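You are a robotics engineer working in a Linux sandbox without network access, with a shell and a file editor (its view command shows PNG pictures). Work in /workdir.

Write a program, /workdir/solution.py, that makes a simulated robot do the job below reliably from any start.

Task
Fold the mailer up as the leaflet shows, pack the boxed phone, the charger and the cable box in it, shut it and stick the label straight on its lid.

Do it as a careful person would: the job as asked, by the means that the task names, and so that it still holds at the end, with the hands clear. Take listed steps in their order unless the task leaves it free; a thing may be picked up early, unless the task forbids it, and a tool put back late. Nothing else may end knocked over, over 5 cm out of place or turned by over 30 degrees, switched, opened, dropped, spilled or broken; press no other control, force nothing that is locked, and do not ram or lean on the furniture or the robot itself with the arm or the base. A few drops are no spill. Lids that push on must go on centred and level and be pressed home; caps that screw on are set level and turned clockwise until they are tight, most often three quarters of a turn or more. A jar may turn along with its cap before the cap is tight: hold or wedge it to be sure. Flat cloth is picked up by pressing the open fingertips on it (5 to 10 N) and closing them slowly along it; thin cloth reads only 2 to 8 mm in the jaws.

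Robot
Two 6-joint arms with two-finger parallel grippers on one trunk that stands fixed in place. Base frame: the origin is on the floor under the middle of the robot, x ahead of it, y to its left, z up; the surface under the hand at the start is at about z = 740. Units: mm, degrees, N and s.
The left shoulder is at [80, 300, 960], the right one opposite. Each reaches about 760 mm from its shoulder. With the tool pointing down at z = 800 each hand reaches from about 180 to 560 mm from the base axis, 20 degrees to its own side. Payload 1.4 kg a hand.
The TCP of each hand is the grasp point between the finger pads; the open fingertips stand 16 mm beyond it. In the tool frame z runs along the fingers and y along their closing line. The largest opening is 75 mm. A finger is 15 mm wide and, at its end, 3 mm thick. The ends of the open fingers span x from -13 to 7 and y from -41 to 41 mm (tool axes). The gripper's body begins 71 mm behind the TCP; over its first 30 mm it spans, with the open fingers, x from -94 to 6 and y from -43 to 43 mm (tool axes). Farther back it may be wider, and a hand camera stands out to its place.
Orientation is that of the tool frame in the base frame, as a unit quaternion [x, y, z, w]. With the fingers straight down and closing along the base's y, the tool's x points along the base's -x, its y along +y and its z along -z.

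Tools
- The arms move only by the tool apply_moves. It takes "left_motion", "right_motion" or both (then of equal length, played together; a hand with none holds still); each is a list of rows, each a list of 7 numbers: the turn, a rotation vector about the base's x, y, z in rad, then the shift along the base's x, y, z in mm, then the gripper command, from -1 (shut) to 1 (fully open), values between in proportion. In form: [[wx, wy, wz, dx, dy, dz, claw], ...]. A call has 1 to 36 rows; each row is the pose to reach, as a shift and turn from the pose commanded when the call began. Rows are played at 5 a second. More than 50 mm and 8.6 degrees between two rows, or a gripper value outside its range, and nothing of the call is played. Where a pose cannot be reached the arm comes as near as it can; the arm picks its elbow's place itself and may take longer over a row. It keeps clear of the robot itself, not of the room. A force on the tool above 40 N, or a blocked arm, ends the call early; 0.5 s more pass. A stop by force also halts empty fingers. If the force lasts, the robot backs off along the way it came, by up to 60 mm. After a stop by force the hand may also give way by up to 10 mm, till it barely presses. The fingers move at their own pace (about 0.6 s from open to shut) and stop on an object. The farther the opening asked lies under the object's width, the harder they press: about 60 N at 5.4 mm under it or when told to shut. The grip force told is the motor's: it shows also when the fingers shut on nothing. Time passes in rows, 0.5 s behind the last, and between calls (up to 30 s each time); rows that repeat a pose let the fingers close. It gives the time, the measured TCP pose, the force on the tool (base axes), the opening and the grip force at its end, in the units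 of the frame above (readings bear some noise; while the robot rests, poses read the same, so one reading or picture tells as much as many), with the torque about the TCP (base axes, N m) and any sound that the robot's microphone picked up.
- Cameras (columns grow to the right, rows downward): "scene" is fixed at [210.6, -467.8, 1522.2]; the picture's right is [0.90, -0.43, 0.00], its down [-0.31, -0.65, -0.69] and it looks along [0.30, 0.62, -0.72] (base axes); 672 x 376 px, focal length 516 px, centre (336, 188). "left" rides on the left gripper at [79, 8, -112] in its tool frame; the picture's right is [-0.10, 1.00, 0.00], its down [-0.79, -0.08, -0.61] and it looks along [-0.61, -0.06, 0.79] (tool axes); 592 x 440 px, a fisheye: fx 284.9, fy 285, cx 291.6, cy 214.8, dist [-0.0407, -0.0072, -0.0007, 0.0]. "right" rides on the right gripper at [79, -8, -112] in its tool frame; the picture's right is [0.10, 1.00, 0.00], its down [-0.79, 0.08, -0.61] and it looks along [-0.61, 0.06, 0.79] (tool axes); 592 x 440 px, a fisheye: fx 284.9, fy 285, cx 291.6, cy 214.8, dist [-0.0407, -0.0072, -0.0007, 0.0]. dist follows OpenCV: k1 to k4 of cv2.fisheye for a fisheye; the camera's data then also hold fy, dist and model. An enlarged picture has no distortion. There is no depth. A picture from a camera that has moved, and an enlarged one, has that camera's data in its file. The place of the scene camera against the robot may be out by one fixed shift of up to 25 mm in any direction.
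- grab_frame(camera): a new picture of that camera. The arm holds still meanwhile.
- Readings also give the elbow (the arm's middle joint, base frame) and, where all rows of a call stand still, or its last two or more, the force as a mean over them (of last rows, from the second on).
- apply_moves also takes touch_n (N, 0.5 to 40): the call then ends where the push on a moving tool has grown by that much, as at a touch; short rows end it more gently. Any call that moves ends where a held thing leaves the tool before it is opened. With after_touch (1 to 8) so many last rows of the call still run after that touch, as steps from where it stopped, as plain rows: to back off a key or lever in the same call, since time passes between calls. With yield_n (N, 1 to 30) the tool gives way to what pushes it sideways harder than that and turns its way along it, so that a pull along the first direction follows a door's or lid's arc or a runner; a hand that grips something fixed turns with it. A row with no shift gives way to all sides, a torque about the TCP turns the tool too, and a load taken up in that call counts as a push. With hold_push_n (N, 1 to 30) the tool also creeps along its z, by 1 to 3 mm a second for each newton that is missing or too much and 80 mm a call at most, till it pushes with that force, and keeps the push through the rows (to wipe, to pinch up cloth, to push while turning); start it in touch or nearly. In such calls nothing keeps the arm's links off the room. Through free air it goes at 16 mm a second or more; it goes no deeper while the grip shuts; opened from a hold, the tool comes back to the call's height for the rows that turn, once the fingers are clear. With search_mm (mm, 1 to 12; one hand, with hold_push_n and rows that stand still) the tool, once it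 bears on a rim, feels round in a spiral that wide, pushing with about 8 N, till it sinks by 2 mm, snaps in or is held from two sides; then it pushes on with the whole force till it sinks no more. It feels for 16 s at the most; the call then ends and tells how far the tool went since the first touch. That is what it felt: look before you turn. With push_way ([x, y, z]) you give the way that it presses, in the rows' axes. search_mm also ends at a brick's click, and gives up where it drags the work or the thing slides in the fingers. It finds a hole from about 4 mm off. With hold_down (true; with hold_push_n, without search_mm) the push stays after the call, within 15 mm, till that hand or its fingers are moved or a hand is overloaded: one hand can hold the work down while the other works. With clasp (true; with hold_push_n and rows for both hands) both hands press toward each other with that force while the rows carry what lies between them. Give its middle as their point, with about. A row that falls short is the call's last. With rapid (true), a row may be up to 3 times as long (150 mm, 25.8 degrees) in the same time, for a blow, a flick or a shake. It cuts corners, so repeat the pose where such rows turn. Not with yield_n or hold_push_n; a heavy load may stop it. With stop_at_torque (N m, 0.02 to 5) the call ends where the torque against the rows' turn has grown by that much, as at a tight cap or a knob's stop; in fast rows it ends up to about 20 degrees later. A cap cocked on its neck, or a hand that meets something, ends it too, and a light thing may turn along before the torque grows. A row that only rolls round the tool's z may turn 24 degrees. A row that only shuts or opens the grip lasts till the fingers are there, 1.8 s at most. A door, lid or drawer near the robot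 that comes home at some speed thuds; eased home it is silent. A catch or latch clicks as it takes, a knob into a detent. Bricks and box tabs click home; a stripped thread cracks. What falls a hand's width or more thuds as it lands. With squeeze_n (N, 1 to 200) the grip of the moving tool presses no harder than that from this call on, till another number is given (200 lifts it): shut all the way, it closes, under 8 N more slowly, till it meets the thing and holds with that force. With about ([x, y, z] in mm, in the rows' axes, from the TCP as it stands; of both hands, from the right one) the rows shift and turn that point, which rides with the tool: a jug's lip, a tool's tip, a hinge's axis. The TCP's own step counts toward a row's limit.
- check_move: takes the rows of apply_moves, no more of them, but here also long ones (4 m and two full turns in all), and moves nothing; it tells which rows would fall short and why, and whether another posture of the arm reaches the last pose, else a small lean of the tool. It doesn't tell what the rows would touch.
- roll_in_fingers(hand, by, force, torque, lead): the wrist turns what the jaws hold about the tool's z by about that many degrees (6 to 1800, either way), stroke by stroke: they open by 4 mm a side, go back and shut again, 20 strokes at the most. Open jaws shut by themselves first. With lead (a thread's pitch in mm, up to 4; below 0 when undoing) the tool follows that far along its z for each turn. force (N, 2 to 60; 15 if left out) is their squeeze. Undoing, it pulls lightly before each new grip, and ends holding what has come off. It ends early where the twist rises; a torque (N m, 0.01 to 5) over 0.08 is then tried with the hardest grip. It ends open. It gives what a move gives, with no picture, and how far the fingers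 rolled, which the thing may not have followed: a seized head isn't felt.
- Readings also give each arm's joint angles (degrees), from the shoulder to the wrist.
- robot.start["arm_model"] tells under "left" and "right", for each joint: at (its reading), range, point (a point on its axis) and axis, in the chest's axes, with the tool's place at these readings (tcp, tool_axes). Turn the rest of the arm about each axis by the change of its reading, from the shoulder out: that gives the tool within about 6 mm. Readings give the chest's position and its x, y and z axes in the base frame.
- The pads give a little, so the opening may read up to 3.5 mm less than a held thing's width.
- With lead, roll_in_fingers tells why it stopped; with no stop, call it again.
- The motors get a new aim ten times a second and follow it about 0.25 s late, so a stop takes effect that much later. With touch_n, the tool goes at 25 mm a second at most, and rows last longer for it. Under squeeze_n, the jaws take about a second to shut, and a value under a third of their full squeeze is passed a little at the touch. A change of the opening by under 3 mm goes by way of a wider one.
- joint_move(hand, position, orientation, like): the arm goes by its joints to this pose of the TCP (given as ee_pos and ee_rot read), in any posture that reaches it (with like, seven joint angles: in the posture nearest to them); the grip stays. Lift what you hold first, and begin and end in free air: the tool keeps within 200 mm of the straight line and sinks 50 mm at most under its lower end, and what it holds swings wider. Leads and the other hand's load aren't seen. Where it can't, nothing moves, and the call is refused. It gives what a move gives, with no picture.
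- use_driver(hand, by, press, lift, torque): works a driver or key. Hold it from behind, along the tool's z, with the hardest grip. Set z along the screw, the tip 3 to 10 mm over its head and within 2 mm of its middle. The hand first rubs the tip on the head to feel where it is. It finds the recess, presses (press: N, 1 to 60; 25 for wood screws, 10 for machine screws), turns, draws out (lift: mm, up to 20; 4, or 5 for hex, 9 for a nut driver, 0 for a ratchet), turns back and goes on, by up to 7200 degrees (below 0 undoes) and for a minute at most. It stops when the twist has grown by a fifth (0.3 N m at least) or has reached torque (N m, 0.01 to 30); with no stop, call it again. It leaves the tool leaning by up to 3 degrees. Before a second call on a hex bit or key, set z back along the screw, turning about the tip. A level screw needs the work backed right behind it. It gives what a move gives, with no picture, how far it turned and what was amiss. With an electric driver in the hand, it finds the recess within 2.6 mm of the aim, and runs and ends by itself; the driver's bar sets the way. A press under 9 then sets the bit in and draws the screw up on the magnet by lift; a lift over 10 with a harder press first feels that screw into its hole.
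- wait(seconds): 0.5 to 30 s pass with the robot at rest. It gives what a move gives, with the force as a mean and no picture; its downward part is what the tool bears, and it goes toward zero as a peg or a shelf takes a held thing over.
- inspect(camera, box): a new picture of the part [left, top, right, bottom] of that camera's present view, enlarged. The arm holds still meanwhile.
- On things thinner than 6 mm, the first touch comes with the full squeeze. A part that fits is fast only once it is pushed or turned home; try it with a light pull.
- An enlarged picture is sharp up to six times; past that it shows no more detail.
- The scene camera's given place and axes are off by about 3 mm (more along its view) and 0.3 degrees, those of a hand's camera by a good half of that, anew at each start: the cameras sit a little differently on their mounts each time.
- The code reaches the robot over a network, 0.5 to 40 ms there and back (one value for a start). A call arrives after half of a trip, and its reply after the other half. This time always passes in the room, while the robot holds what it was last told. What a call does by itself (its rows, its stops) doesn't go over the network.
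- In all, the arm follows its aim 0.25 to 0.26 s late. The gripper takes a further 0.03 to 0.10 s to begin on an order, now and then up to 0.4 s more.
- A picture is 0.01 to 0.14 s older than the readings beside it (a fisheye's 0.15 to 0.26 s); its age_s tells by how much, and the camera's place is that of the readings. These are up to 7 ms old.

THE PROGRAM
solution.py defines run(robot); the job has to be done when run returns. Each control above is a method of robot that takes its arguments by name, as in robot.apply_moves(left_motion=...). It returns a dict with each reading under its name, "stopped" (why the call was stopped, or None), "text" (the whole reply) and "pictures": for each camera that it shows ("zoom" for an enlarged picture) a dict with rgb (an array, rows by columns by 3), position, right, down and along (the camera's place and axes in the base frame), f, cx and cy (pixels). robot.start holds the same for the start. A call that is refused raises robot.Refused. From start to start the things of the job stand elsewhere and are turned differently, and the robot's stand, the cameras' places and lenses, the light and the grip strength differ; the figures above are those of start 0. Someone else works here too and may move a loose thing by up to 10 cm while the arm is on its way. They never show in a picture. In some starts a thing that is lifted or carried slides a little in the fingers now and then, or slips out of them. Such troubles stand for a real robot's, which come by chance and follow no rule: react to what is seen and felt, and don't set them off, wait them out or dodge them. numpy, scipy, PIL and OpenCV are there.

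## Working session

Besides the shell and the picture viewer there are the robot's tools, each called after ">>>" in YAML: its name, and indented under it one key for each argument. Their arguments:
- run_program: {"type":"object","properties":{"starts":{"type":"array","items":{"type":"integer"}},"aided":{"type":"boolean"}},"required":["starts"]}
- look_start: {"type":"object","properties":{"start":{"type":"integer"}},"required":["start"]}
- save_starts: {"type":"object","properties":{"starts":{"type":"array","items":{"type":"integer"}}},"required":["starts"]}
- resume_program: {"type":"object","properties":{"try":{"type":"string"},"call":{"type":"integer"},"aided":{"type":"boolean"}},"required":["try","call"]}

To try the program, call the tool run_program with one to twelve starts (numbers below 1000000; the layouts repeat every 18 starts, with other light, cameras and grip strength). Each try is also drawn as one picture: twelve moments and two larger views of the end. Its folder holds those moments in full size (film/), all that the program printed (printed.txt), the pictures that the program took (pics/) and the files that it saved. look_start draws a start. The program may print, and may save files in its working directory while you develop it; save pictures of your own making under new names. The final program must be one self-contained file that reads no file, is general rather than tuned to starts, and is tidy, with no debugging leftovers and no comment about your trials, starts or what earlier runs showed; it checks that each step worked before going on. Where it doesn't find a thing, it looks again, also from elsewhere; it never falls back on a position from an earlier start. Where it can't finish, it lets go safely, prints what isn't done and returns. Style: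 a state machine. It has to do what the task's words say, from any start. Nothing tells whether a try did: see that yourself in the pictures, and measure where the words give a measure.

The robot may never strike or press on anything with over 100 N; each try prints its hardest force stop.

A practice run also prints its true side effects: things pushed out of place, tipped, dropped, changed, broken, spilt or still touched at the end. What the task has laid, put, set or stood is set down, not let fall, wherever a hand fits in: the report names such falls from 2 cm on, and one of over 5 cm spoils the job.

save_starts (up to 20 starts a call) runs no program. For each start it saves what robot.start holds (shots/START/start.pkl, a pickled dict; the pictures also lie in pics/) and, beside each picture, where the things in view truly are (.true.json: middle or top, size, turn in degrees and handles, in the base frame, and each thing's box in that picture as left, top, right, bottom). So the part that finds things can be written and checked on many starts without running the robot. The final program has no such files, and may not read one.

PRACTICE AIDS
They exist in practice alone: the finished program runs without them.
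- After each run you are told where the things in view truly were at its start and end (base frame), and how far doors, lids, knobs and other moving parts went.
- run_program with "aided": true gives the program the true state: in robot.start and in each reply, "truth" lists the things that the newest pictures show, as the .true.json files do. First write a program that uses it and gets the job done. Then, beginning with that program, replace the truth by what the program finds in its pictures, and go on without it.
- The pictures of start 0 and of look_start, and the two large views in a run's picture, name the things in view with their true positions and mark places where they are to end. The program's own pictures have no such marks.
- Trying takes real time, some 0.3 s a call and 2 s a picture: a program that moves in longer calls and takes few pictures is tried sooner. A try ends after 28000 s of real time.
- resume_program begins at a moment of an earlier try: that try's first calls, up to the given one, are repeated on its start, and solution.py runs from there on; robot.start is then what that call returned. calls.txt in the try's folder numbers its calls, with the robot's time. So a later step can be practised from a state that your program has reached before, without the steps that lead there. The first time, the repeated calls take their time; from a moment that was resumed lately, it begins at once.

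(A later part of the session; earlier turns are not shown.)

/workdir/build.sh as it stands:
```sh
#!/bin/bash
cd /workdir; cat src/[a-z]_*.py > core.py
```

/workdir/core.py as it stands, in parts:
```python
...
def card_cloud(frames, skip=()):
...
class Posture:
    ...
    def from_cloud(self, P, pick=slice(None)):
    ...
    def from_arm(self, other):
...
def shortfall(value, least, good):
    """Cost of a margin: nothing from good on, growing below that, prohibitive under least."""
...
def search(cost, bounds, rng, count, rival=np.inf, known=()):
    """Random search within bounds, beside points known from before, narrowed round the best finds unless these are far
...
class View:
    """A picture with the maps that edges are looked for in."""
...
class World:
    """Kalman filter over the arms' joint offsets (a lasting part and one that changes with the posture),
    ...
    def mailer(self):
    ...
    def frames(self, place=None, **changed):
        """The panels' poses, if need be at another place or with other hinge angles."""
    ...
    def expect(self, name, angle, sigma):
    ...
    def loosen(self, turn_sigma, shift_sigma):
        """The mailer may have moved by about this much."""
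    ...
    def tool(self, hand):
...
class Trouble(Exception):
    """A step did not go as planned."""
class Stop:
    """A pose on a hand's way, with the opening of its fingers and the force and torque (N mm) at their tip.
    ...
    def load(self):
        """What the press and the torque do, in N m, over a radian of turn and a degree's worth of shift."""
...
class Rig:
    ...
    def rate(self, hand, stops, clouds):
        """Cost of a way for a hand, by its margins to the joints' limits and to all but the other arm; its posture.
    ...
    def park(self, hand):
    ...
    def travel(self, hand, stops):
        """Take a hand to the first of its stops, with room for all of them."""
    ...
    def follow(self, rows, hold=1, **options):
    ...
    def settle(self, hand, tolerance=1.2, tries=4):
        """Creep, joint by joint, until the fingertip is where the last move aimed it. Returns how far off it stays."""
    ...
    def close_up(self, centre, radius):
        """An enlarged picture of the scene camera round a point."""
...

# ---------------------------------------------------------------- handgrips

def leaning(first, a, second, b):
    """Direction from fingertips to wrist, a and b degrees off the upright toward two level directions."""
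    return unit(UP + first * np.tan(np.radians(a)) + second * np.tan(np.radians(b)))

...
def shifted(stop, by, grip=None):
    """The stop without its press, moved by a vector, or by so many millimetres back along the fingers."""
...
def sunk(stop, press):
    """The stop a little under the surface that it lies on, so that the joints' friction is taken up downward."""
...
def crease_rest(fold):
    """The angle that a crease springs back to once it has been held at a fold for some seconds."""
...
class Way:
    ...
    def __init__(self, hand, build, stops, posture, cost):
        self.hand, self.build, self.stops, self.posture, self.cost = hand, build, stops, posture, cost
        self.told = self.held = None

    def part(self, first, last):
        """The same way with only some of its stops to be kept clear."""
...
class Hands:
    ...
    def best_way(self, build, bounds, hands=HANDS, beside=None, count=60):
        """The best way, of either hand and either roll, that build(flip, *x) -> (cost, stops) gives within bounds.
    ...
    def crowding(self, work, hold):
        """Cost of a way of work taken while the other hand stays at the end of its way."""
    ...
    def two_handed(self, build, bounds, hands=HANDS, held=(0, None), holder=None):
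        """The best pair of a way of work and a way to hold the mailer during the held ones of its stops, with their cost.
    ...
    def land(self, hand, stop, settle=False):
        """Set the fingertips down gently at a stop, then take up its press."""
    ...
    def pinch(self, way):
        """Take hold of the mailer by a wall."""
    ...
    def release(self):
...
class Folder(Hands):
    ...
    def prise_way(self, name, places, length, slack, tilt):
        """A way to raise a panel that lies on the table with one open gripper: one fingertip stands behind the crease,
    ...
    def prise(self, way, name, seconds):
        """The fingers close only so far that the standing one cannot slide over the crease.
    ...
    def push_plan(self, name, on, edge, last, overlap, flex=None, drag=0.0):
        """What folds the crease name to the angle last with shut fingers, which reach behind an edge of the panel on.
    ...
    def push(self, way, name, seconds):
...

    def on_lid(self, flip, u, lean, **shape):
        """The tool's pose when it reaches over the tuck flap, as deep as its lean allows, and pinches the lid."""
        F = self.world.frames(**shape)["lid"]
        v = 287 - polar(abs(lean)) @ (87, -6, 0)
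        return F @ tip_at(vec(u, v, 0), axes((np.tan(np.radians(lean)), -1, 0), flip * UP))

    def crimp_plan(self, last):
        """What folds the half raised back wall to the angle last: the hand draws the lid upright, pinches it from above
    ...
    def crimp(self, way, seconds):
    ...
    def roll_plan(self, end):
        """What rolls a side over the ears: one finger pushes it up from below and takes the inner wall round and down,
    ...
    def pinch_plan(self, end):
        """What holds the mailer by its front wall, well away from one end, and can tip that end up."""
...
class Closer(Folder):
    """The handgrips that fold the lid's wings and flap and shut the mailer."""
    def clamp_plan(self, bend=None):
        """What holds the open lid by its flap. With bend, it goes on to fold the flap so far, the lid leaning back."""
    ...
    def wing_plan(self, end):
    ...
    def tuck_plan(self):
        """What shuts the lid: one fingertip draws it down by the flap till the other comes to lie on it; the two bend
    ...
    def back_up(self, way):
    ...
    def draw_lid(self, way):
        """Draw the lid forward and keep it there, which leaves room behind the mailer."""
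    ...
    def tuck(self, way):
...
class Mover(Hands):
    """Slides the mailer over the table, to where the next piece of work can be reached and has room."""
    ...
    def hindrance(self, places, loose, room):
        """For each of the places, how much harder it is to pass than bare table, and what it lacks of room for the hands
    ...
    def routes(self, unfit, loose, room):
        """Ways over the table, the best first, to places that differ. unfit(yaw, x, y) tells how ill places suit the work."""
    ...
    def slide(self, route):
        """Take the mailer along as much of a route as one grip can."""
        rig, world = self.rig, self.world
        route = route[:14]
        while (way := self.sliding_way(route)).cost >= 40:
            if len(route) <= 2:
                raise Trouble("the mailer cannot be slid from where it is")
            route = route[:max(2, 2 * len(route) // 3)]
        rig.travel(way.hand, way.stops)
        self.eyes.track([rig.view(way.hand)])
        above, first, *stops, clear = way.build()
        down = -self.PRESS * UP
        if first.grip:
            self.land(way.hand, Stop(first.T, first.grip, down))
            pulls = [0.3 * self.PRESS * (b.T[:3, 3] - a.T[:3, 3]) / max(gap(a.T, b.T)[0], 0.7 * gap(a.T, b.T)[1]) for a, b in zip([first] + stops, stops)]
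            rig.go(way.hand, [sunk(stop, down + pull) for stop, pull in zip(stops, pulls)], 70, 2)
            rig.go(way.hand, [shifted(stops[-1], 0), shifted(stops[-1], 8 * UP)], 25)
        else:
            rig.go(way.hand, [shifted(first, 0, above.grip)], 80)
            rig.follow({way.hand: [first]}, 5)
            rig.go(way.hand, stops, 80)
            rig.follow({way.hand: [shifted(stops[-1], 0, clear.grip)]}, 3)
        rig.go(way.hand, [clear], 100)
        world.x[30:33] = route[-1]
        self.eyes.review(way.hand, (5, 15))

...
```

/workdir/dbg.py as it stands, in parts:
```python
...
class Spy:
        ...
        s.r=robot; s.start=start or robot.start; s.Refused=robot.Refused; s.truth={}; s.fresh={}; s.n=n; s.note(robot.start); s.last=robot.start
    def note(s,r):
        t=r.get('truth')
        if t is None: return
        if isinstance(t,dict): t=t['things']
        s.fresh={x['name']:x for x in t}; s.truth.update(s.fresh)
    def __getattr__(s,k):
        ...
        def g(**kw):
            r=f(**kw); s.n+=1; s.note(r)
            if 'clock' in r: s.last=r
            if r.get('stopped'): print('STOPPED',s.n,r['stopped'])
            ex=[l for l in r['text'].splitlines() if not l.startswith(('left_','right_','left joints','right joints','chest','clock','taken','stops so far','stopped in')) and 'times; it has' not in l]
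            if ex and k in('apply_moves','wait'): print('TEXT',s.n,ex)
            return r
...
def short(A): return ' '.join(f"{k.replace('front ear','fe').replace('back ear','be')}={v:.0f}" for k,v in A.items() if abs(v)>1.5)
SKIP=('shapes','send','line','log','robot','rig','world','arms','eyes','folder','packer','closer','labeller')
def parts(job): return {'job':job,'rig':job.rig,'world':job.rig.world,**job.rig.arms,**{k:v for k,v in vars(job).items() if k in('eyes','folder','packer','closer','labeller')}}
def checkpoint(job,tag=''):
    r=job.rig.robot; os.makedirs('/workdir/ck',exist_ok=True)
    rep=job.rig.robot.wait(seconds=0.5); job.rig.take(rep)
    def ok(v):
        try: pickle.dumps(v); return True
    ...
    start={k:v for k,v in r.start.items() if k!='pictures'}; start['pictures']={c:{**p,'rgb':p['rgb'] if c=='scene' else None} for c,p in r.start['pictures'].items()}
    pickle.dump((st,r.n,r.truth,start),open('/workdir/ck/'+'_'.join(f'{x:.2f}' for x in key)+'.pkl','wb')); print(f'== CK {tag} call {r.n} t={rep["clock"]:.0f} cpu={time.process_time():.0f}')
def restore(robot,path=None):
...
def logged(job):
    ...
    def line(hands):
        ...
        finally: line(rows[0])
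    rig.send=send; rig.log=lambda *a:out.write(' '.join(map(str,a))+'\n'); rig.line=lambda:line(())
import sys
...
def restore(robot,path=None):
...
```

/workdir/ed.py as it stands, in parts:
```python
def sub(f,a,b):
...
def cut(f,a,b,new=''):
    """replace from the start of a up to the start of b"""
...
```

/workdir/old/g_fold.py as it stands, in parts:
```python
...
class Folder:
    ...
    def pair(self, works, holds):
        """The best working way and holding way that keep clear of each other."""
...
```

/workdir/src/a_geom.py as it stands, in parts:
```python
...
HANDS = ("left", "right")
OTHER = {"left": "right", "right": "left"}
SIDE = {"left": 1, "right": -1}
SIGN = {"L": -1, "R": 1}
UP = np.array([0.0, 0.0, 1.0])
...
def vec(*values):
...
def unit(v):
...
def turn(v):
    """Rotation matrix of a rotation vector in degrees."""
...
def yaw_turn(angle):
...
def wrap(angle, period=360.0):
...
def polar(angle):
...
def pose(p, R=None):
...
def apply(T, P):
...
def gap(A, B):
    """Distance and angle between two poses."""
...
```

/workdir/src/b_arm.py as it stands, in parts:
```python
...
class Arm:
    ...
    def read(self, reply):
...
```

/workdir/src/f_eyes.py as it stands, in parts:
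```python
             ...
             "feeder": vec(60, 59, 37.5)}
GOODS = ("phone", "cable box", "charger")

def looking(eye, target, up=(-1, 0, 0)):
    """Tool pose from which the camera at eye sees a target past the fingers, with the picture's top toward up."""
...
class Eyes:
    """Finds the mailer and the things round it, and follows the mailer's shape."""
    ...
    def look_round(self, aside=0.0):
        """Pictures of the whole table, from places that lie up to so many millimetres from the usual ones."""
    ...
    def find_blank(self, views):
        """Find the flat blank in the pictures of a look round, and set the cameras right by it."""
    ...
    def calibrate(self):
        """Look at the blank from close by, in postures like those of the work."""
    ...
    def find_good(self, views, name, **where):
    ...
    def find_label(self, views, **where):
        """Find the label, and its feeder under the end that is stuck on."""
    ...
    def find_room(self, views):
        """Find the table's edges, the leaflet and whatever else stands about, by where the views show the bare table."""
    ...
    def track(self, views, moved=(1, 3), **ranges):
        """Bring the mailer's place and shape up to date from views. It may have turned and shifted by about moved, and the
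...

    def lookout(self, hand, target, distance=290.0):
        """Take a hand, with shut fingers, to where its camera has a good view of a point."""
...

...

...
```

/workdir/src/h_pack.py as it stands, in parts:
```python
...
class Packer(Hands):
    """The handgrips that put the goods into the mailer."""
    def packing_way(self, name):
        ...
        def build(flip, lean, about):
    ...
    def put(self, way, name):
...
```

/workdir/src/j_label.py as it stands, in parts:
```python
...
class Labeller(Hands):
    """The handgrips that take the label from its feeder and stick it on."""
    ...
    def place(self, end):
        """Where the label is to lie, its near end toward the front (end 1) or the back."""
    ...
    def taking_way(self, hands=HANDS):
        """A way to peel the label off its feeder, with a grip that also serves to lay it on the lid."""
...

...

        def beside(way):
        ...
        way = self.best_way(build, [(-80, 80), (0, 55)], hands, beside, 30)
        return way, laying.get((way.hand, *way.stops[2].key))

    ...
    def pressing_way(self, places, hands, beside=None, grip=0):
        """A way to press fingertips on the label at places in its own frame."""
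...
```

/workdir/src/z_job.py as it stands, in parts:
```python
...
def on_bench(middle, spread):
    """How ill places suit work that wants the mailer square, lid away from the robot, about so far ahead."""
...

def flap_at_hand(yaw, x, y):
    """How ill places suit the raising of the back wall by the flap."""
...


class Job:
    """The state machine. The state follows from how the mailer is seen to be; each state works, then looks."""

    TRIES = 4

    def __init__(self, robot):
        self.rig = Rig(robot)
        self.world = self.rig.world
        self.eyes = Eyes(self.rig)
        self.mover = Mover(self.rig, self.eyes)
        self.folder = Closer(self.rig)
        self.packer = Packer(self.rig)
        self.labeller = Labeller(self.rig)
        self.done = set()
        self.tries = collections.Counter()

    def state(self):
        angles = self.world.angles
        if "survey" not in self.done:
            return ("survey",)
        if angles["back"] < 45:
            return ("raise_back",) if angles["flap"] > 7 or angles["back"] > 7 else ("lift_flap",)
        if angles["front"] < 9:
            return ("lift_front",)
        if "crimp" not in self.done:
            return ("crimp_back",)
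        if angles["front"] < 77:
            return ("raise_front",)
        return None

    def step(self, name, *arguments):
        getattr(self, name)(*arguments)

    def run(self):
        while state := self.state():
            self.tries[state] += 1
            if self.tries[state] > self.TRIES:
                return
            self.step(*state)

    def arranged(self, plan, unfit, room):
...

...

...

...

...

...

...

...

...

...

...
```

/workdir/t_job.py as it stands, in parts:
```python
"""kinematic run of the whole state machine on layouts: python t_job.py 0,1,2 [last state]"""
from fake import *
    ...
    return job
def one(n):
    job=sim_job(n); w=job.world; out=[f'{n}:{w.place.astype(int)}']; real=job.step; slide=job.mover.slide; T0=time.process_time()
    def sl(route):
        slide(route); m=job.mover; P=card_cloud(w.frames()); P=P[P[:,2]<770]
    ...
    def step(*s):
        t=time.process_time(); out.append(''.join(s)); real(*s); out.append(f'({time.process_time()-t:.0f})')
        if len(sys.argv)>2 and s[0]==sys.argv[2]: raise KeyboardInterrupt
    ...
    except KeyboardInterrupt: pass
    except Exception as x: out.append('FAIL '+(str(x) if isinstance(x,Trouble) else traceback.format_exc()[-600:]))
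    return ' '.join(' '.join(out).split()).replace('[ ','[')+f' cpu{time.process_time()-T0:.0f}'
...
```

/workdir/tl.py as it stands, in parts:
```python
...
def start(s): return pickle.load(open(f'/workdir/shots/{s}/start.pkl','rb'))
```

```bash
cd /workdir; cp -r src old/src_0720; cat ed.py; cat > /tmp/e1.py <<'EOF'
from ed import *
sub('f','GOODS = ("phone", "cable box", "charger")','GOODS = ("phone", "charger", "cable box")')
cut('f','    def lookout(self, hand, target','@@END@@','') if False else None
s=open('src/f_eyes.py').read()
i=s.index('    def lookout(self, hand')
s=s[:i]+'''    def lookout(self, target, hands=HANDS, distance=290.0):
        """The picture of a hand, with shut fingers, that has gone to where its camera has a good view of a point."""
        rig, clouds, found = self.rig, {}, []
        for hand in hands:
            other, now = rig.posture(OTHER[hand]), self.world.tool(hand)

            def cost(x, hand=hand, other=other, now=now):
                eye = target + distance * unit(vec(x[0], x[1] * SIDE[hand], 1))
                stop = Stop(looking(eye, target, polar(180 + x[2] * SIDE[hand])))
                rated, posture = rig.rate(hand, [stop], clouds)
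                rated += shortfall(posture.from_arm(other), 25, 60) * (1 if OTHER[hand] in rig.busy else 0.03) + gap(now, stop.T)[0] / 100
                return rated + ((x[0] + 0.4) / 0.3) ** 2 + ((x[1] - 0.6) / 0.3) ** 2 + (x[2] / 50) ** 2, (hand, stop)
            found.append(search(cost, [(-1.1, 0.3), (-0.4, 1.2), (-80, 40)], rig.rng, 24)[:2])
        rated, (hand, stop) = min(found, key=lambda item: item[0])
        if rated >= PROHIBITIVE:
            raise Trouble("there is no place to look from")
        rig.travel(hand, [stop])
        return rig.view(hand)

    def review(self, moved=(3, 10), hands=HANDS, **ranges):
        """Look at the whole mailer with a hand's camera and the scene camera."""
        target = apply(self.world.mailer, (0, 70, 40))
        self.track([self.lookout(target, hands), self.rig.close_up(target, 190)], moved, **ranges)
'''
open('src/f_eyes.py','w').write(s)
sub('k','self.eyes.review(way.hand, (5, 15))','self.eyes.review((5, 15))')

s=open('src/z_job.py').read()
i=s.index('class Job:')
s=s[:i]+'''class Job:
    """The state machine. The state follows from how the mailer is seen to be; each state works, and then the mailer is
    looked at again. A state that fails lets go, and comes round again if it is still needed."""

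    TRIES = 4

    def __init__(self, robot):
        self.rig = Rig(robot)
        self.world = self.rig.world
        self.eyes = Eyes(self.rig)
        self.mover = Mover(self.rig, self.eyes)
        self.folder = Closer(self.rig)
        self.packer = Packer(self.rig)
        self.labeller = Labeller(self.rig)
        self.done = set()
        self.tries = collections.Counter()
        self.unsure = None                                  # ranges of the hinges that have been worked on since the last look

    def state(self):
        angles = self.world.angles
        if "survey" not in self.done:
            return ("survey",)
        if self.unsure is not None:
            return ("look",)
        open_ends = [end for end in SIGN if angles["outer" + end] < 80 or angles["top" + end] + angles["inner" + end] < 160]
        if len(open_ends) == 2:
            if angles["back"] < 45:
                return ("raise_back",) if angles["flap"] > 7 or angles["back"] > 7 else ("lift_flap",)
            if angles["front"] < 9:
                return ("lift_front",)
            if angles["back"] < 76:
                return ("crimp_back",)
            if angles["front"] < 76:
                return ("raise_front",)
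        if open_ends:
            return "make_side", min(open_ends, key=self.cramped)
        for name in GOODS:
            if name not in self.done:
                return "pack", name
        if angles["back"] + angles["lid"] < 172:
            for end in SIGN:
                if angles["wing" + end] < 82:
                    return "fold_wing", end
            return ("bend_flap",) if angles["flap"] < 52 else ("shut",)
        return None if "label" in self.done else ("stick_label",)

    def run(self):
        while (state := self.state()) and self.tries[state] < self.TRIES:
            self.tries[state] += 1
            self.step(*state)
        self.let_go()
        for hand in HANDS:
            with contextlib.suppress(Trouble, self.rig.robot.Refused):
                self.rig.park(hand)
        print(f"Not done: the job ends at the step {' '.join(state)}." if state else "The job is done.")

    def step(self, name, *arguments):
        try:
            getattr(self, name)(*arguments)
        except (Trouble, self.rig.robot.Refused) as trouble:
            print(f"{' '.join((name, *arguments))}: {trouble}")
            self.let_go()
            self.unsure = self.unsure or {}

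    def let_go(self):
        """Take both hands off whatever they touch, and back along their fingers."""
        rig = self.rig
        for hand in sorted(HANDS, key=lambda hand: hand == self.folder.holding):
            arm, now = rig.arms[hand], Stop(self.world.tool(hand))
            with contextlib.suppress(Trouble, rig.robot.Refused):
                if arm.load:
                    self.packer.set_down(hand)
                elif hand in rig.busy or rig.posture(hand).from_cloud(card_cloud(self.world.frames()))[0] < 12 or now.T[2, 3] < self.world.table + 50:
                    grip = min(arm.opening + 22, 75) * (arm.opening > 1)
                    rig.go(hand, [shifted(now, 0, grip), shifted(shifted(now, 5 * UP), 60, grip)], 70, squeeze_n=200)
        rig.busy.clear()
        self.folder.holding = None

    def arranged(self, plan, unfit, room):
        """Slide the mailer to where plan() gives a low cost, unless it is there; returns what else plan gives."""
        world, loose = self.world, [name for name in GOODS if name not in self.done]
        for _ in range(8):
            here, found = world.place, []
            for route in itertools.islice(self.mover.routes(unfit, loose, room), 7):
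                world.x[30:33] = route[-1]
                cost, *ways = plan()
                world.x[30:33] = here
                found.append((cost + 3 * len(found), route, ways))
                if min(item[0] for item in found) < 22 + 6 * len(found):
                    break
            cost, route, ways = min(found, key=lambda item: item[0], default=(np.inf, None, None))
            if cost >= PROHIBITIVE:
                raise Trouble("there is no place with room for this")
            if len(route) == 1:
                return ways
            self.mover.slide(route)
        raise Trouble("the mailer does not get to its place")

    def approach(self, way):
        """Take a hand to the start of its way, and look at the mailer from there."""
        before = self.world.mailer
        self.rig.travel(way.hand, way.build()[:len(way.stops)])
        self.eyes.track([self.rig.view(way.hand)])
        if np.any(np.array(gap(before, self.world.mailer)) > (25, 8)):
            raise Trouble("the mailer has been moved")

    # ------------------------------------------------------------ the states

    def survey(self):
        eyes = self.eyes
        views = eyes.look_round(50.0 * (self.tries["survey",] > 1))
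        eyes.find_blank(views)
        eyes.calibrate()
        for view in views[:-1]:
            view.rest[:] = 0
            self.world.aim(view, 2)
        missing = [name for name in GOODS if not eyes.find_good(views, name) and name not in self.rig.boxes]
        if not eyes.find_label(views) and "label" not in self.rig.boxes:
            missing.append("label")
        eyes.find_room(views)
        if missing:
            raise Trouble("not found: " + ", ".join(missing))
        self.done.add("survey")

    def look(self):
        again = self.tries["look",] - 1
        self.eyes.review(vec(3, 10) * (1 + again), HANDS[again % 2:][:1] if again else HANDS, **self.unsure)
        self.unsure, self.tries["look",] = None, 0

    def lift(self, name, plan):
        """Prise a panel up a little, so that a finger gets under its edge."""
        for tilt in (15, 38)[int(self.world.angles[name] > 3):]:
            way = plan(tilt)
            if way.cost >= PROHIBITIVE:
                raise Trouble(f"the {name} is out of reach")
            self.approach(way)
            self.unsure = {name: (0, 30)}
            self.folder.prise(way, name, 2 if tilt < 20 else 5)
            self.world.expect(name, crease_rest(1.05 * tilt) + 2, 4)
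            self.world.loosen(2, 7)

    def back_plan(self):
        folder, pairs = self.folder, []
        for edge in (((80, 256), (74, 274)), ((-80, 256), (-74, 274)), ((-55, 280), (55, 280))):
            pairs.append(folder.two_handed(*folder.push_plan("back", "flap", edge, 118, 24, {"lid": 12, "flap": 6})))
            if pairs[-1][0] < 12:
                break
        return min(pairs, key=lambda pair: pair[0])

    def lift_flap(self):
        def prising(tilt):
            return self.folder.prise_way("flap", [(-50, 50)], 51.7, 5, tilt)

        def plan():
            cost, flap = prising(38).cost, self.world.angles["flap"]
            if cost < PROHIBITIVE:
                self.world.x[World.HINGE["flap"]] = 15
                cost += self.back_plan()[0]
                self.world.x[World.HINGE["flap"]] = flap
            return (cost,)
        self.arranged(plan, flap_at_hand, [(0, 290, 0)])
        self.lift("flap", prising)

    def push_held(self, name, work, hold, seconds, **ranges):
        self.approach(hold)
        self.folder.hold(hold)
        self.approach(work)
        self.unsure = ranges
        self.folder.push(work, name, seconds)
        self.folder.release()

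    def raise_back(self):
        work, hold = self.arranged(self.back_plan, flap_at_hand, [(0, 290, 0)])
        self.push_held("back", work, hold, 5, back=(0, 90), lid=(-6, 30), flap=(0, 45))

    def lift_front(self):
        def prising(tilt):
            return self.folder.prise_way("front", [(-80, -22), (22, 80)], 58.8, 5, tilt)
        self.arranged(lambda: (prising(38).cost,), on_bench(385, 16), [(0, -120, 0)])
        self.lift("front", prising)

    def crimp_back(self):
        folder = self.folder
        work, hold = self.arranged(lambda: folder.two_handed(*folder.crimp_plan(146), held=(0, 5)), on_bench(380, 22), [(0, 150, 0)])
        self.approach(hold)
        folder.hold(hold)
        self.approach(work)
        self.unsure = dict(back=(60, 96), lid=(-33, 21), flap=(-6, 30))
        folder.crimp(work, 8)

    def raise_front(self):
        def plan():
            pairs = []
            for hand, s in SIDE.items():
                pairs.append(self.folder.two_handed(*self.folder.push_plan("front", "front", ((50 * s, -116.3), (35 * s, -116.3)), 147, 15), [hand]))
                if pairs[-1][0] < 12:
                    break
            return min(pairs, key=lambda pair: pair[0])
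        work, hold = self.arranged(plan, on_bench(390, 20), [(0, -140, 0)])
        self.push_held("front", work, hold, 8, front=(0, 99))

    def cramped(self, end):
        """What an end of the mailer lacks of room; an end that has been begun comes first."""
        lack = self.mover.hindrance(self.world.place[None], GOODS, beside_end(end))[1][0]
        return lack - self.world.angles["back ear" + end]

    def make_side(self, end):
        """While one hand holds the front wall, the other folds the ears of an end in and rolls the side over them."""
        folder, hand, world = self.folder, END_HAND[end], self.world

        def plan():
            roll = folder.best_way(*folder.roll_plan(end), [hand])
            hold = folder.best_way(*folder.pinch_plan(end), [OTHER[hand]], lambda way: folder.crowding(roll, way), 30)
            cost = roll.cost + hold.cost + folder.crowding(roll, hold)
            for name in ("back ear" + end, "front ear" + end):
                if cost < PROHIBITIVE and world.angles[name] < 80:
                    cost += folder.ear_way(name, hold).cost / 2
            return cost, roll, hold
        roll, hold = self.arranged(plan, on_bench(380, 35), beside_end(end))
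        self.approach(hold)
        folder.pinch(hold)
        for name, least, seconds in 2 * [("back ear" + end, 82, 6), ("front ear" + end, 82, 6)] + [("back", 84, 1)]:
            if world.angles[name] < least and world.angles["outer" + end] < 25:
                way = folder.ear_way(name, hold, end)
                if way.cost >= PROHIBITIVE:
                    raise Trouble(f"the {name} is out of reach")
                self.approach(way)
                self.unsure = {name: (0 if name != "back" else 72, 105)}
                folder.push(way, name, seconds)
                self.eyes.track([self.rig.view(hand), self.rig.close_up(world.mailer[:3, 3], 190)], **self.unsure)
        self.approach(roll)
        self.unsure = {"outer" + end: (0, 93), "top" + end: (0, 96), "inner" + end: (0, 102)}
        folder.roll(roll, end)
        folder.release()

    def locate(self, name, views):
        """Find one of the goods, or the label, near where it was; if these views do not show it, look from elsewhere."""
        eyes, was = self.eyes, self.rig.boxes[name][0][:3, 3]
        for radius, hands in ((130, None), (130, HANDS), (400, HANDS[:1]), (400, HANDS[1:])):
            if hands:
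                views = [eyes.lookout(was, hands), self.rig.view("scene")]
            if eyes.find_label(views, near=was[:2], radius=radius) if name == "label" else eyes.find_good(views, name, near=was[:2], radius=radius):
                return
        raise Trouble(f"the {name} is not to be seen")

    def reach_for(self, name, plan):
        """Take a hand to the start of the way that plan() gives for a thing, till the thing is seen where it was planned for."""
        self.locate(name, [])
        for _ in range(4):
            planned, way = self.rig.boxes[name][0], plan()
            if way.cost >= PROHIBITIVE:
                raise Trouble(f"the {name} is out of reach")
            self.rig.travel(way.hand, way.stops)
            there = self.world.tool(way.hand)
            self.locate(name, [self.rig.view(way.hand)])
            self.rig.boxes[name] = nearest_turn(self.rig.boxes[name][0], planned), self.rig.boxes[name][1]
            if max(*gap(planned, self.rig.boxes[name][0]), gap(there, self.world.tool(way.hand))[0]) < 12:
                return way
        raise Trouble(f"the {name} does not stay in its place")

    def pack(self, name):
        rig, packer = self.rig, self.packer
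        self.arranged(lambda: (packer.packing_way(name).cost,), on_bench(375, 45), [(0, 0, 0)])
        way = self.reach_for(name, lambda: packer.packing_way(name))
        packer.take(way, name)
        rig.travel(way.hand, [shifted(stop, 0, 0) for stop in way.build()[3:5]])
        self.eyes.track([rig.view(way.hand), rig.close_up(self.world.mailer[:3, 3], 190)])
        packer.put(way, name)
        self.done.add(name)

    def fold_wing(self, end):
        folder, hand, angles = self.folder, END_HAND[end], self.world.angles
        bend = 106 if angles["flap"] < 52 and max(angles["wing" + other] for other in SIGN if other != end) > 82 else None

        def plan():
            work = folder.best_way(*folder.wing_plan(end), [hand], None, 100)
            hold = folder.best_way(*folder.clamp_plan(bend), [OTHER[hand]], lambda way: folder.crowding(work, way.part(0, 3)), 40)
            return work.cost + hold.cost + folder.crowding(work, hold.part(0, 3)), work, hold
        work, hold = self.arranged(plan, on_bench(365, 25), [(0, 110, 0)])
        self.approach(hold.part(0, 3))
        self.unsure = {"lid": (-33, 45), "flap": (0, 75), "wing" + end: (0, 105)}
        folder.pinch(hold)
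        self.approach(work)
        folder.push(work, "wing" + end, 6)
        if bend:
            folder.bend(hold, 2)
        folder.release()

    def bend_flap(self):
        def plan():
            way = self.folder.best_way(*self.folder.clamp_plan(106), HANDS, None, 40)
            return way.cost, way
        way, = self.arranged(plan, on_bench(365, 25), [(0, 110, 0)])
        self.approach(way)
        self.unsure = dict(lid=(-33, 66), flap=(0, 75))
        self.folder.pinch(way)
        self.folder.bend(way, 2)

    def shut(self):
        folder = self.folder
        work, hold = self.arranged(lambda: folder.two_handed(*folder.tuck_plan(), HANDS, (4, None), folder.backstop_way), on_bench(370, 25), [(0, 90, 0)])
        self.approach(work)
        self.unsure = dict(lid=(-24, 93), flap=(24, 99))
        folder.draw_lid(work)
        folder.back_up(hold)
        folder.tuck(work)
        folder.release()

    def stick_label(self):
        rig, labeller = self.rig, self.labeller
        self.arranged(lambda: (labeller.taking_way().cost,), on_bench(385, 60), [(0, 0, 0)])
        take = self.reach_for("label", labeller.taking_way)
        labeller.take(take)
        self.unsure = {}
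        lay = take.then
        rig.travel(lay.hand, lay.stops)
        rig.busy.add(lay.hand)
        press = labeller.pressing_way([(0, 25)], [OTHER[lay.hand]], lambda way: labeller.crowding(way, lay.part(0, 4)))
        self.approach(press.part(0, 1))
        labeller.lay(lay, press)
        labeller.smooth()
        self.done.add("label")
'''
s=s.replace('''def flap_at_hand(''','''def beside_end(end):
    """Points that the hands need free to fold an end of the mailer."""
    return [(SIGN[end] * u, v, 0) for u, v in ((245, -5), (160, 95), (160, -95))]


def nearest_turn(G, like):
    """The pose G of a box or, if that is more like another pose, G turned by half a turn."""
    return G if G[:3, 0] @ like[:3, 0] > 0 else G @ pose((0, 0, 0), yaw_turn(180))


def flap_at_hand(''')
open('src/z_job.py','w').write(s)

sub('g','''        self.told = self.held = None''','''        self.told = self.held = self.then = None''')
sub('g','''    def on_lid(self, flip, u, lean, **shape):''','''    def ear_way(self, name, hold, end=None):
        """A way to fold an ear in, or to set the back wall upright by its edge at an end, while the other hand holds."""
        end = end or name[-1]
        s = SIGN[end]
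        if name == "back":
            plans = [(((93 * s, 90), (93 * s, 108)), 93, 14)]
        elif name.startswith("back"):
            plans = [(((146.3 * s, 72), (146.3 * s, 90)), 146, 16, None, 8)]
        else:
            plans = [(((146.3 * s, -72), (146.3 * s, -95)), 146, 16), (((128 * s, -108), (138 * s, -108)), 146, 22)]
        ways = [self.best_way(*self.push_plan(name, name, *plan), [END_HAND[end]], lambda way: self.crowding(way, hold), 120) for plan in plans]
        for way in ways:
            way.cost += self.crowding(way, hold)
        return min(ways, key=lambda way: way.cost)

    def on_lid(self, flip, u, lean, **shape):''')
sub('g','''# ---------------------------------------------------------------- handgrips
''','''# ---------------------------------------------------------------- handgrips

END_HAND = {"L": "left", "R": "right"}              # the hand that works at each end of the mailer

''')
sub('j','''        return way, laying.get((way.hand, *way.stops[2].key))''','''        way.cost += beside(way)
        way.then = laying.get((way.hand, *way.stops[2].key))
        return way''')
s=open('src/j_label.py').read()
s+='''
    def lay(self, way, press):
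        """Lower the label onto the lid, far end first. The other hand holds that end down while the fingers leave."""
        rig, hand = self.rig, way.hand
        above, *lowering, clear = way.build()
        rig.go(hand, [above], 60)
        rig.settle(hand, 1.5, 2)
        rig.go(hand, lowering, 20)
        high, over, down, lifted = press.build()
        rig.go(press.hand, [over], 80)
        self.land(press.hand, down)
        rig.follow({hand: [shifted(lowering[-1], 0, 8)]}, 4)
        rig.go(hand, [shifted(lowering[-1], 25, 10)], 10)
        rig.go(hand, [clear], 40)
        rig.busy.discard(hand)
        rig.go(press.hand, [lifted, high], 60)

    def smooth(self):
        """Press the label on all over, from the end that is stuck already."""
        way = self.pressing_way([(x, y) for y in (31, 10, -10, -31) for x in (-15, 15)], HANDS)
        if way.cost >= PROHIBITIVE:
            raise Trouble("the label cannot be pressed on")
        self.rig.travel(way.hand, way.stops)
        self.rig.go(way.hand, [sunk(stop, stop.press) if stop.press.any() else stop for stop in way.stops[1:]] + [shifted(way.stops[-1], 50)], 50)
'''
open('src/j_label.py','w').write(s)
s=open('src/h_pack.py').read()
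s+='''
    def set_down(self, hand):
        """Lower what a hand holds straight down, till it bears on something, and let it go."""
        rig, arm = self.rig, self.rig.arms[hand]
        now = Stop(self.world.tool(hand))
        height = apply(now.T @ arm.load[0], CORNERS * arm.load[1])[:, 2].min() - self.world.table
        with contextlib.suppress(Trouble):
            rig.go(hand, [shifted(now, -height * UP)], 25, touch_n=8)
        arm.load, now = None, Stop(self.world.tool(hand), min(arm.opening + 12, 75))
        rig.go(hand, [now, shifted(now, 80 * UP)], 80, squeeze_n=200)
'''
open('src/h_pack.py','w').write(s)
EOF
python /tmp/e1.py 2>&1 || PYTHONPATH=. python /tmp/e1.py; head -30 src/a_geom.py; grep -n "load" src/b_arm.py
```

```text
def sub(f,a,b):
    f=f if '/' in f or f.endswith('.py') else [x for x in __import__('glob').glob('/workdir/src/*.py') if x.split('/')[-1].startswith(f+'_')][0]
    s=open(f).read(); assert s.count(a)==1,(f,s.count(a),a); open(f,'w').write(s.replace(a,b))
def cut(f,a,b,new=''):
    """replace from the start of a up to the start of b"""
    f=f if '/' in f or f.endswith('.py') else [x for x in __import__('glob').glob('/workdir/src/*.py') if x.split('/')[-1].startswith(f+'_')][0]
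    s=open(f).read(); i=s.index(a); j=s.index(b,i+1) if b else len(s); open(f,'w').write(s[:i]+new+s[j:])
import collections
import itertools
import re

import cv2
import numpy as np
from scipy.optimize import nnls
from scipy.sparse import csgraph, csr_matrix
from scipy.spatial.transform import Rotation

HANDS = ("left", "right")
OTHER = {"left": "right", "right": "left"}
SIDE = {"left": 1, "right": -1}
SIGN = {"L": -1, "R": 1}
UP = np.array([0.0, 0.0, 1.0])
DOWN = np.diag([-1.0, 1.0, -1.0])


# ---------------------------------------------------------------- geometry

def vec(*values):
    return np.array(values, float)


def unit(v):
    v = np.asarray(v, float)
    return v / (np.linalg.norm(v) + 1e-12)


def units(V):
30:        self.load = None                                    # what the hand carries: its pose in the tool frame, its half size
```

```bash
cd /workdir; export OMP_NUM_THREADS=1; sed -i 's/^import collections$/import collections\nimport contextlib/' src/a_geom.py; ./build.sh
python - <<'EOF'
from ed import *
sub('dbg.py',"'closer','labeller')\ndef parts","'closer','labeller','mover')\ndef parts")
sub('dbg.py',"if k in('eyes','folder','packer','closer','labeller')}}","if k in('eyes','folder','packer','closer','labeller','mover')}}")
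sub('t_job.py',"out.append(''.join(s)); real(*s); out.append(f'({time.process_time()-t:.0f})')","getattr(job,s[0])(*s[1:]); s[0]=='look' or out.append(''.join(s)+f'({time.process_time()-t:.0f})')")
sub('t_job.py',"t=time.process_time(); getattr","t=time.process_time(); job.now=s; getattr")
sub('t_job.py',"out.append('FAIL '+","out.append(f'FAIL {job.now} '+")
sub('t_job.py',"def one(n):\n","def one(n):\n    sys.stdout=open('/dev/null','w')\n")
EOF
timeout 560 python t_job.py "[10,6]"
```

```text
10:[-91 359 -2] >[-121 314 -2] lift_flap(21) raise_back(12) >[-91 389 -2] lift_front(4) crimp_back(2) raise_front(7) make_sideR(17) >[-91 374 -17] make_sideL(29) packphone(1) packcharger(1) packcable box(1) fold_wingL(3) fold_wingR(3) shut(3) stick_label(5) cpu110
6:[-87 362 18] >[-57 332 33] lift_flap(11) raise_back(5) >[-87 377 33] lift_front(3) crimp_back(2) raise_front(10) make_sideL(19) >[-87 377 63] make_sideR(26) packphone(1) FAIL ('pack', 'charger') there is no place with room for this cpu81
```

```bash
cd /workdir; df -h . | tail -1; du -sh runs ck; cat >> dbg.py <<'EOF'

def pack_view(v):
    d={k:x for k,x in vars(v).items() if k not in('maps','colour')}; d['raw']={**v.raw,'rgb':cv2.imencode('.png',v.raw['rgb'])[1]}; d['rest']=v.rest.copy(); return d
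def unpack_view(d):
    v=View(d['camera'],{**d['raw'],'rgb':cv2.imdecode(d['raw']['rgb'],1)},d['hands'],d['balls'],d['q'],d['way']); v.rest=d['rest'].copy(); return v
def off_text(job):
    r=job.rig.robot; w=job.world; T=r.angles(False); m=r.mailer()
    bad=' '.join(f"{k.replace('front ear','fe').replace('back ear','be')}:{w.angles[k]:.0f}!{v}" for k,v in T.items() if abs(v-w.angles[k])>5)
    return f'd[{wrap(w.x[30]-m[3]):.0f} {w.x[31]-m[0]:.0f} {w.x[32]-m[1]:.0f}] {bad}'
def watched(job,troubles=3,until=None):
    """checkpoints, truth against estimate, recordings of every track"""
    rig=job.rig; r=rig.robot; w=job.world; e=job.eyes; left=[troubles]; last=[None]
    fit=w.fit
    def fitted(views,*a,**k): last[0]=fit(views,*a,**k); return last[0]
    w.fit=fitted; track=e.track; view=rig.view; seen={}
    def viewed(*a,**k): v=view(*a,**k); seen.update(r.angles()); return v
    rig.view=viewed
    def tracked(views,moved=(1,3),**ranges):
        rec=dict(x=w.x.copy(),P=w.P.copy(),views=[pack_view(v) for v in views],moved=moved,ranges=ranges,true=r.angles(False),m=r.mailer(),marks=w.tip_marks,model=r.start['arm_model'],fresh=dict(seen)); ok='FAILED'
        try: track(views,moved,**ranges); ok=''
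        finally:
            pickle.dump(rec,open(f'tr_{r.n:04d}.pkl','wb')); seen.clear()
            rig.log(f'  track {r.n} {ok} {last[0][0].sum()}/{last[0][1].sum()}',off_text(job))
            if ok: print(f'  track {r.n} {ok} {last[0][0].sum()}/{last[0][1].sum()}',off_text(job))
    e.track=tracked; step=job.step; let_go=job.let_go; slide=job.mover.slide
    def slid(route):
        a=r.mailer()
        try: slide(route)
        finally: print(f'  slide {a[3]},{a[0]},{a[1]} for {route[:14][-1].round().astype(int)} -> {r.mailer()[3]},{r.mailer()[0]},{r.mailer()[1]} #{r.n}',off_text(job))
    job.mover.slide=slid
    def let(): left[0]-=1; let_go()
    job.let_go=let
    def stepped(*s):
        rig.log('=====',*s); n=r.n; step(*s)
        if s[0]=='look' or job.unsure is None:
            m=r.mailer(); print(f'{" ".join(getattr(job,"worked",s) if s[0]=="look" else s)}: {short(r.angles(False))} m{m[3]},{m[0]},{m[1]}',off_text(job)); checkpoint(job)
            if until and until(job): raise KeyboardInterrupt
        if s[0]!='look': job.worked=s
        if left[0]<=0: raise KeyboardInterrupt
    job.step=stepped
def drive(robot,troubles=3,until=None,before=None):
    job,resumed=restore(robot); watched(job,troubles,until)
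    if resumed: job.tries.clear()
    if before: before(job)
    try: job.run()
    except KeyboardInterrupt: pass
EOF
python - <<'EOF'
from ed import *
sub('dbg.py',"SKIP=('shapes',","SKIP=('fit','view','track','slide','step','let_go','shapes',")
sub('dbg.py',"print(f'== CK {tag} call {r.n} t={rep[\"clock\"]:.0f} cpu={time.process_time():.0f}')","print(f'   CK{tag} {r.n} t{rep[\"clock\"]:.0f} cpu{time.process_time():.0f}')")
sub('dbg.py',"if ex and k in('apply_moves','wait'): print('TEXT',s.n,ex)","if ex and k in('apply_moves','wait'): s.say('TEXT',s.n,ex)")
sub('dbg.py',"    def note(s,r):","    def say(s,*a): pass\n    def note(s,r):")
sub('dbg.py',"rig.line=lambda:line(())","rig.line=lambda:line(()); r.say=rig.log")
EOF
cat > solution.py <<'EOF'
import sys; sys.path.insert(0,'/workdir')
from dbg import *
def run(robot):
    drive(robot,3,lambda job:job.state()[0]=='pack')
EOF
cat lg.sh
```

```text
/dev/vda        252G  2.7G   79G   4% /
1.2G	runs
49M	ck
#!/bin/bash
# lg.sh RUN FROM TO [keys regex] : compact log
python - "$@" <<'P'
import sys,re,glob
f=glob.glob(f'/workdir/runs/{sys.argv[1]}*/log.txt')[0]; a,b=int(sys.argv[2]),int(sys.argv[3]); keys=sys.argv[4] if len(sys.argv)>4 else '.'; n=0
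for l in open(f):
    t=l.split()
    if t[0].isdigit(): n=int(t[0])
    if not a<=n<=b or re.search('fly<|land<hold|release<|settle<',l): continue
    if t[0].isdigit():
        head,tail=l.split(' | '); 
        parts=re.split(r' (?=[LR]\[)',head)
        keep=[p for p in parts[1:] if not re.search(r'felt\[[^\]]* -(1[4-9]|2\d)\]|o2\.\d/(5|6)\d',p)] or parts[1:]
        if len(parts)>2 and t[2].startswith(('braced<roll','roll')): keep=[p for p in parts[1:] if not re.search(r'o[12]\.\d/(5|6)\d',p)] or keep
        ang,m=tail.rsplit('m[',1)
        l=' '.join([t[0],t[2].split('<')[0],*[re.sub(r' F\d+','',re.sub(r'-?\d+\.\d*',lambda x:str(round(float(x[0]))),p)) for p in keep],*[x for x in ang.split() if re.match(keys,x)],re.sub(r'[\[\],]+',' ',m).strip()])
    print(l.strip()[:200])
P
```

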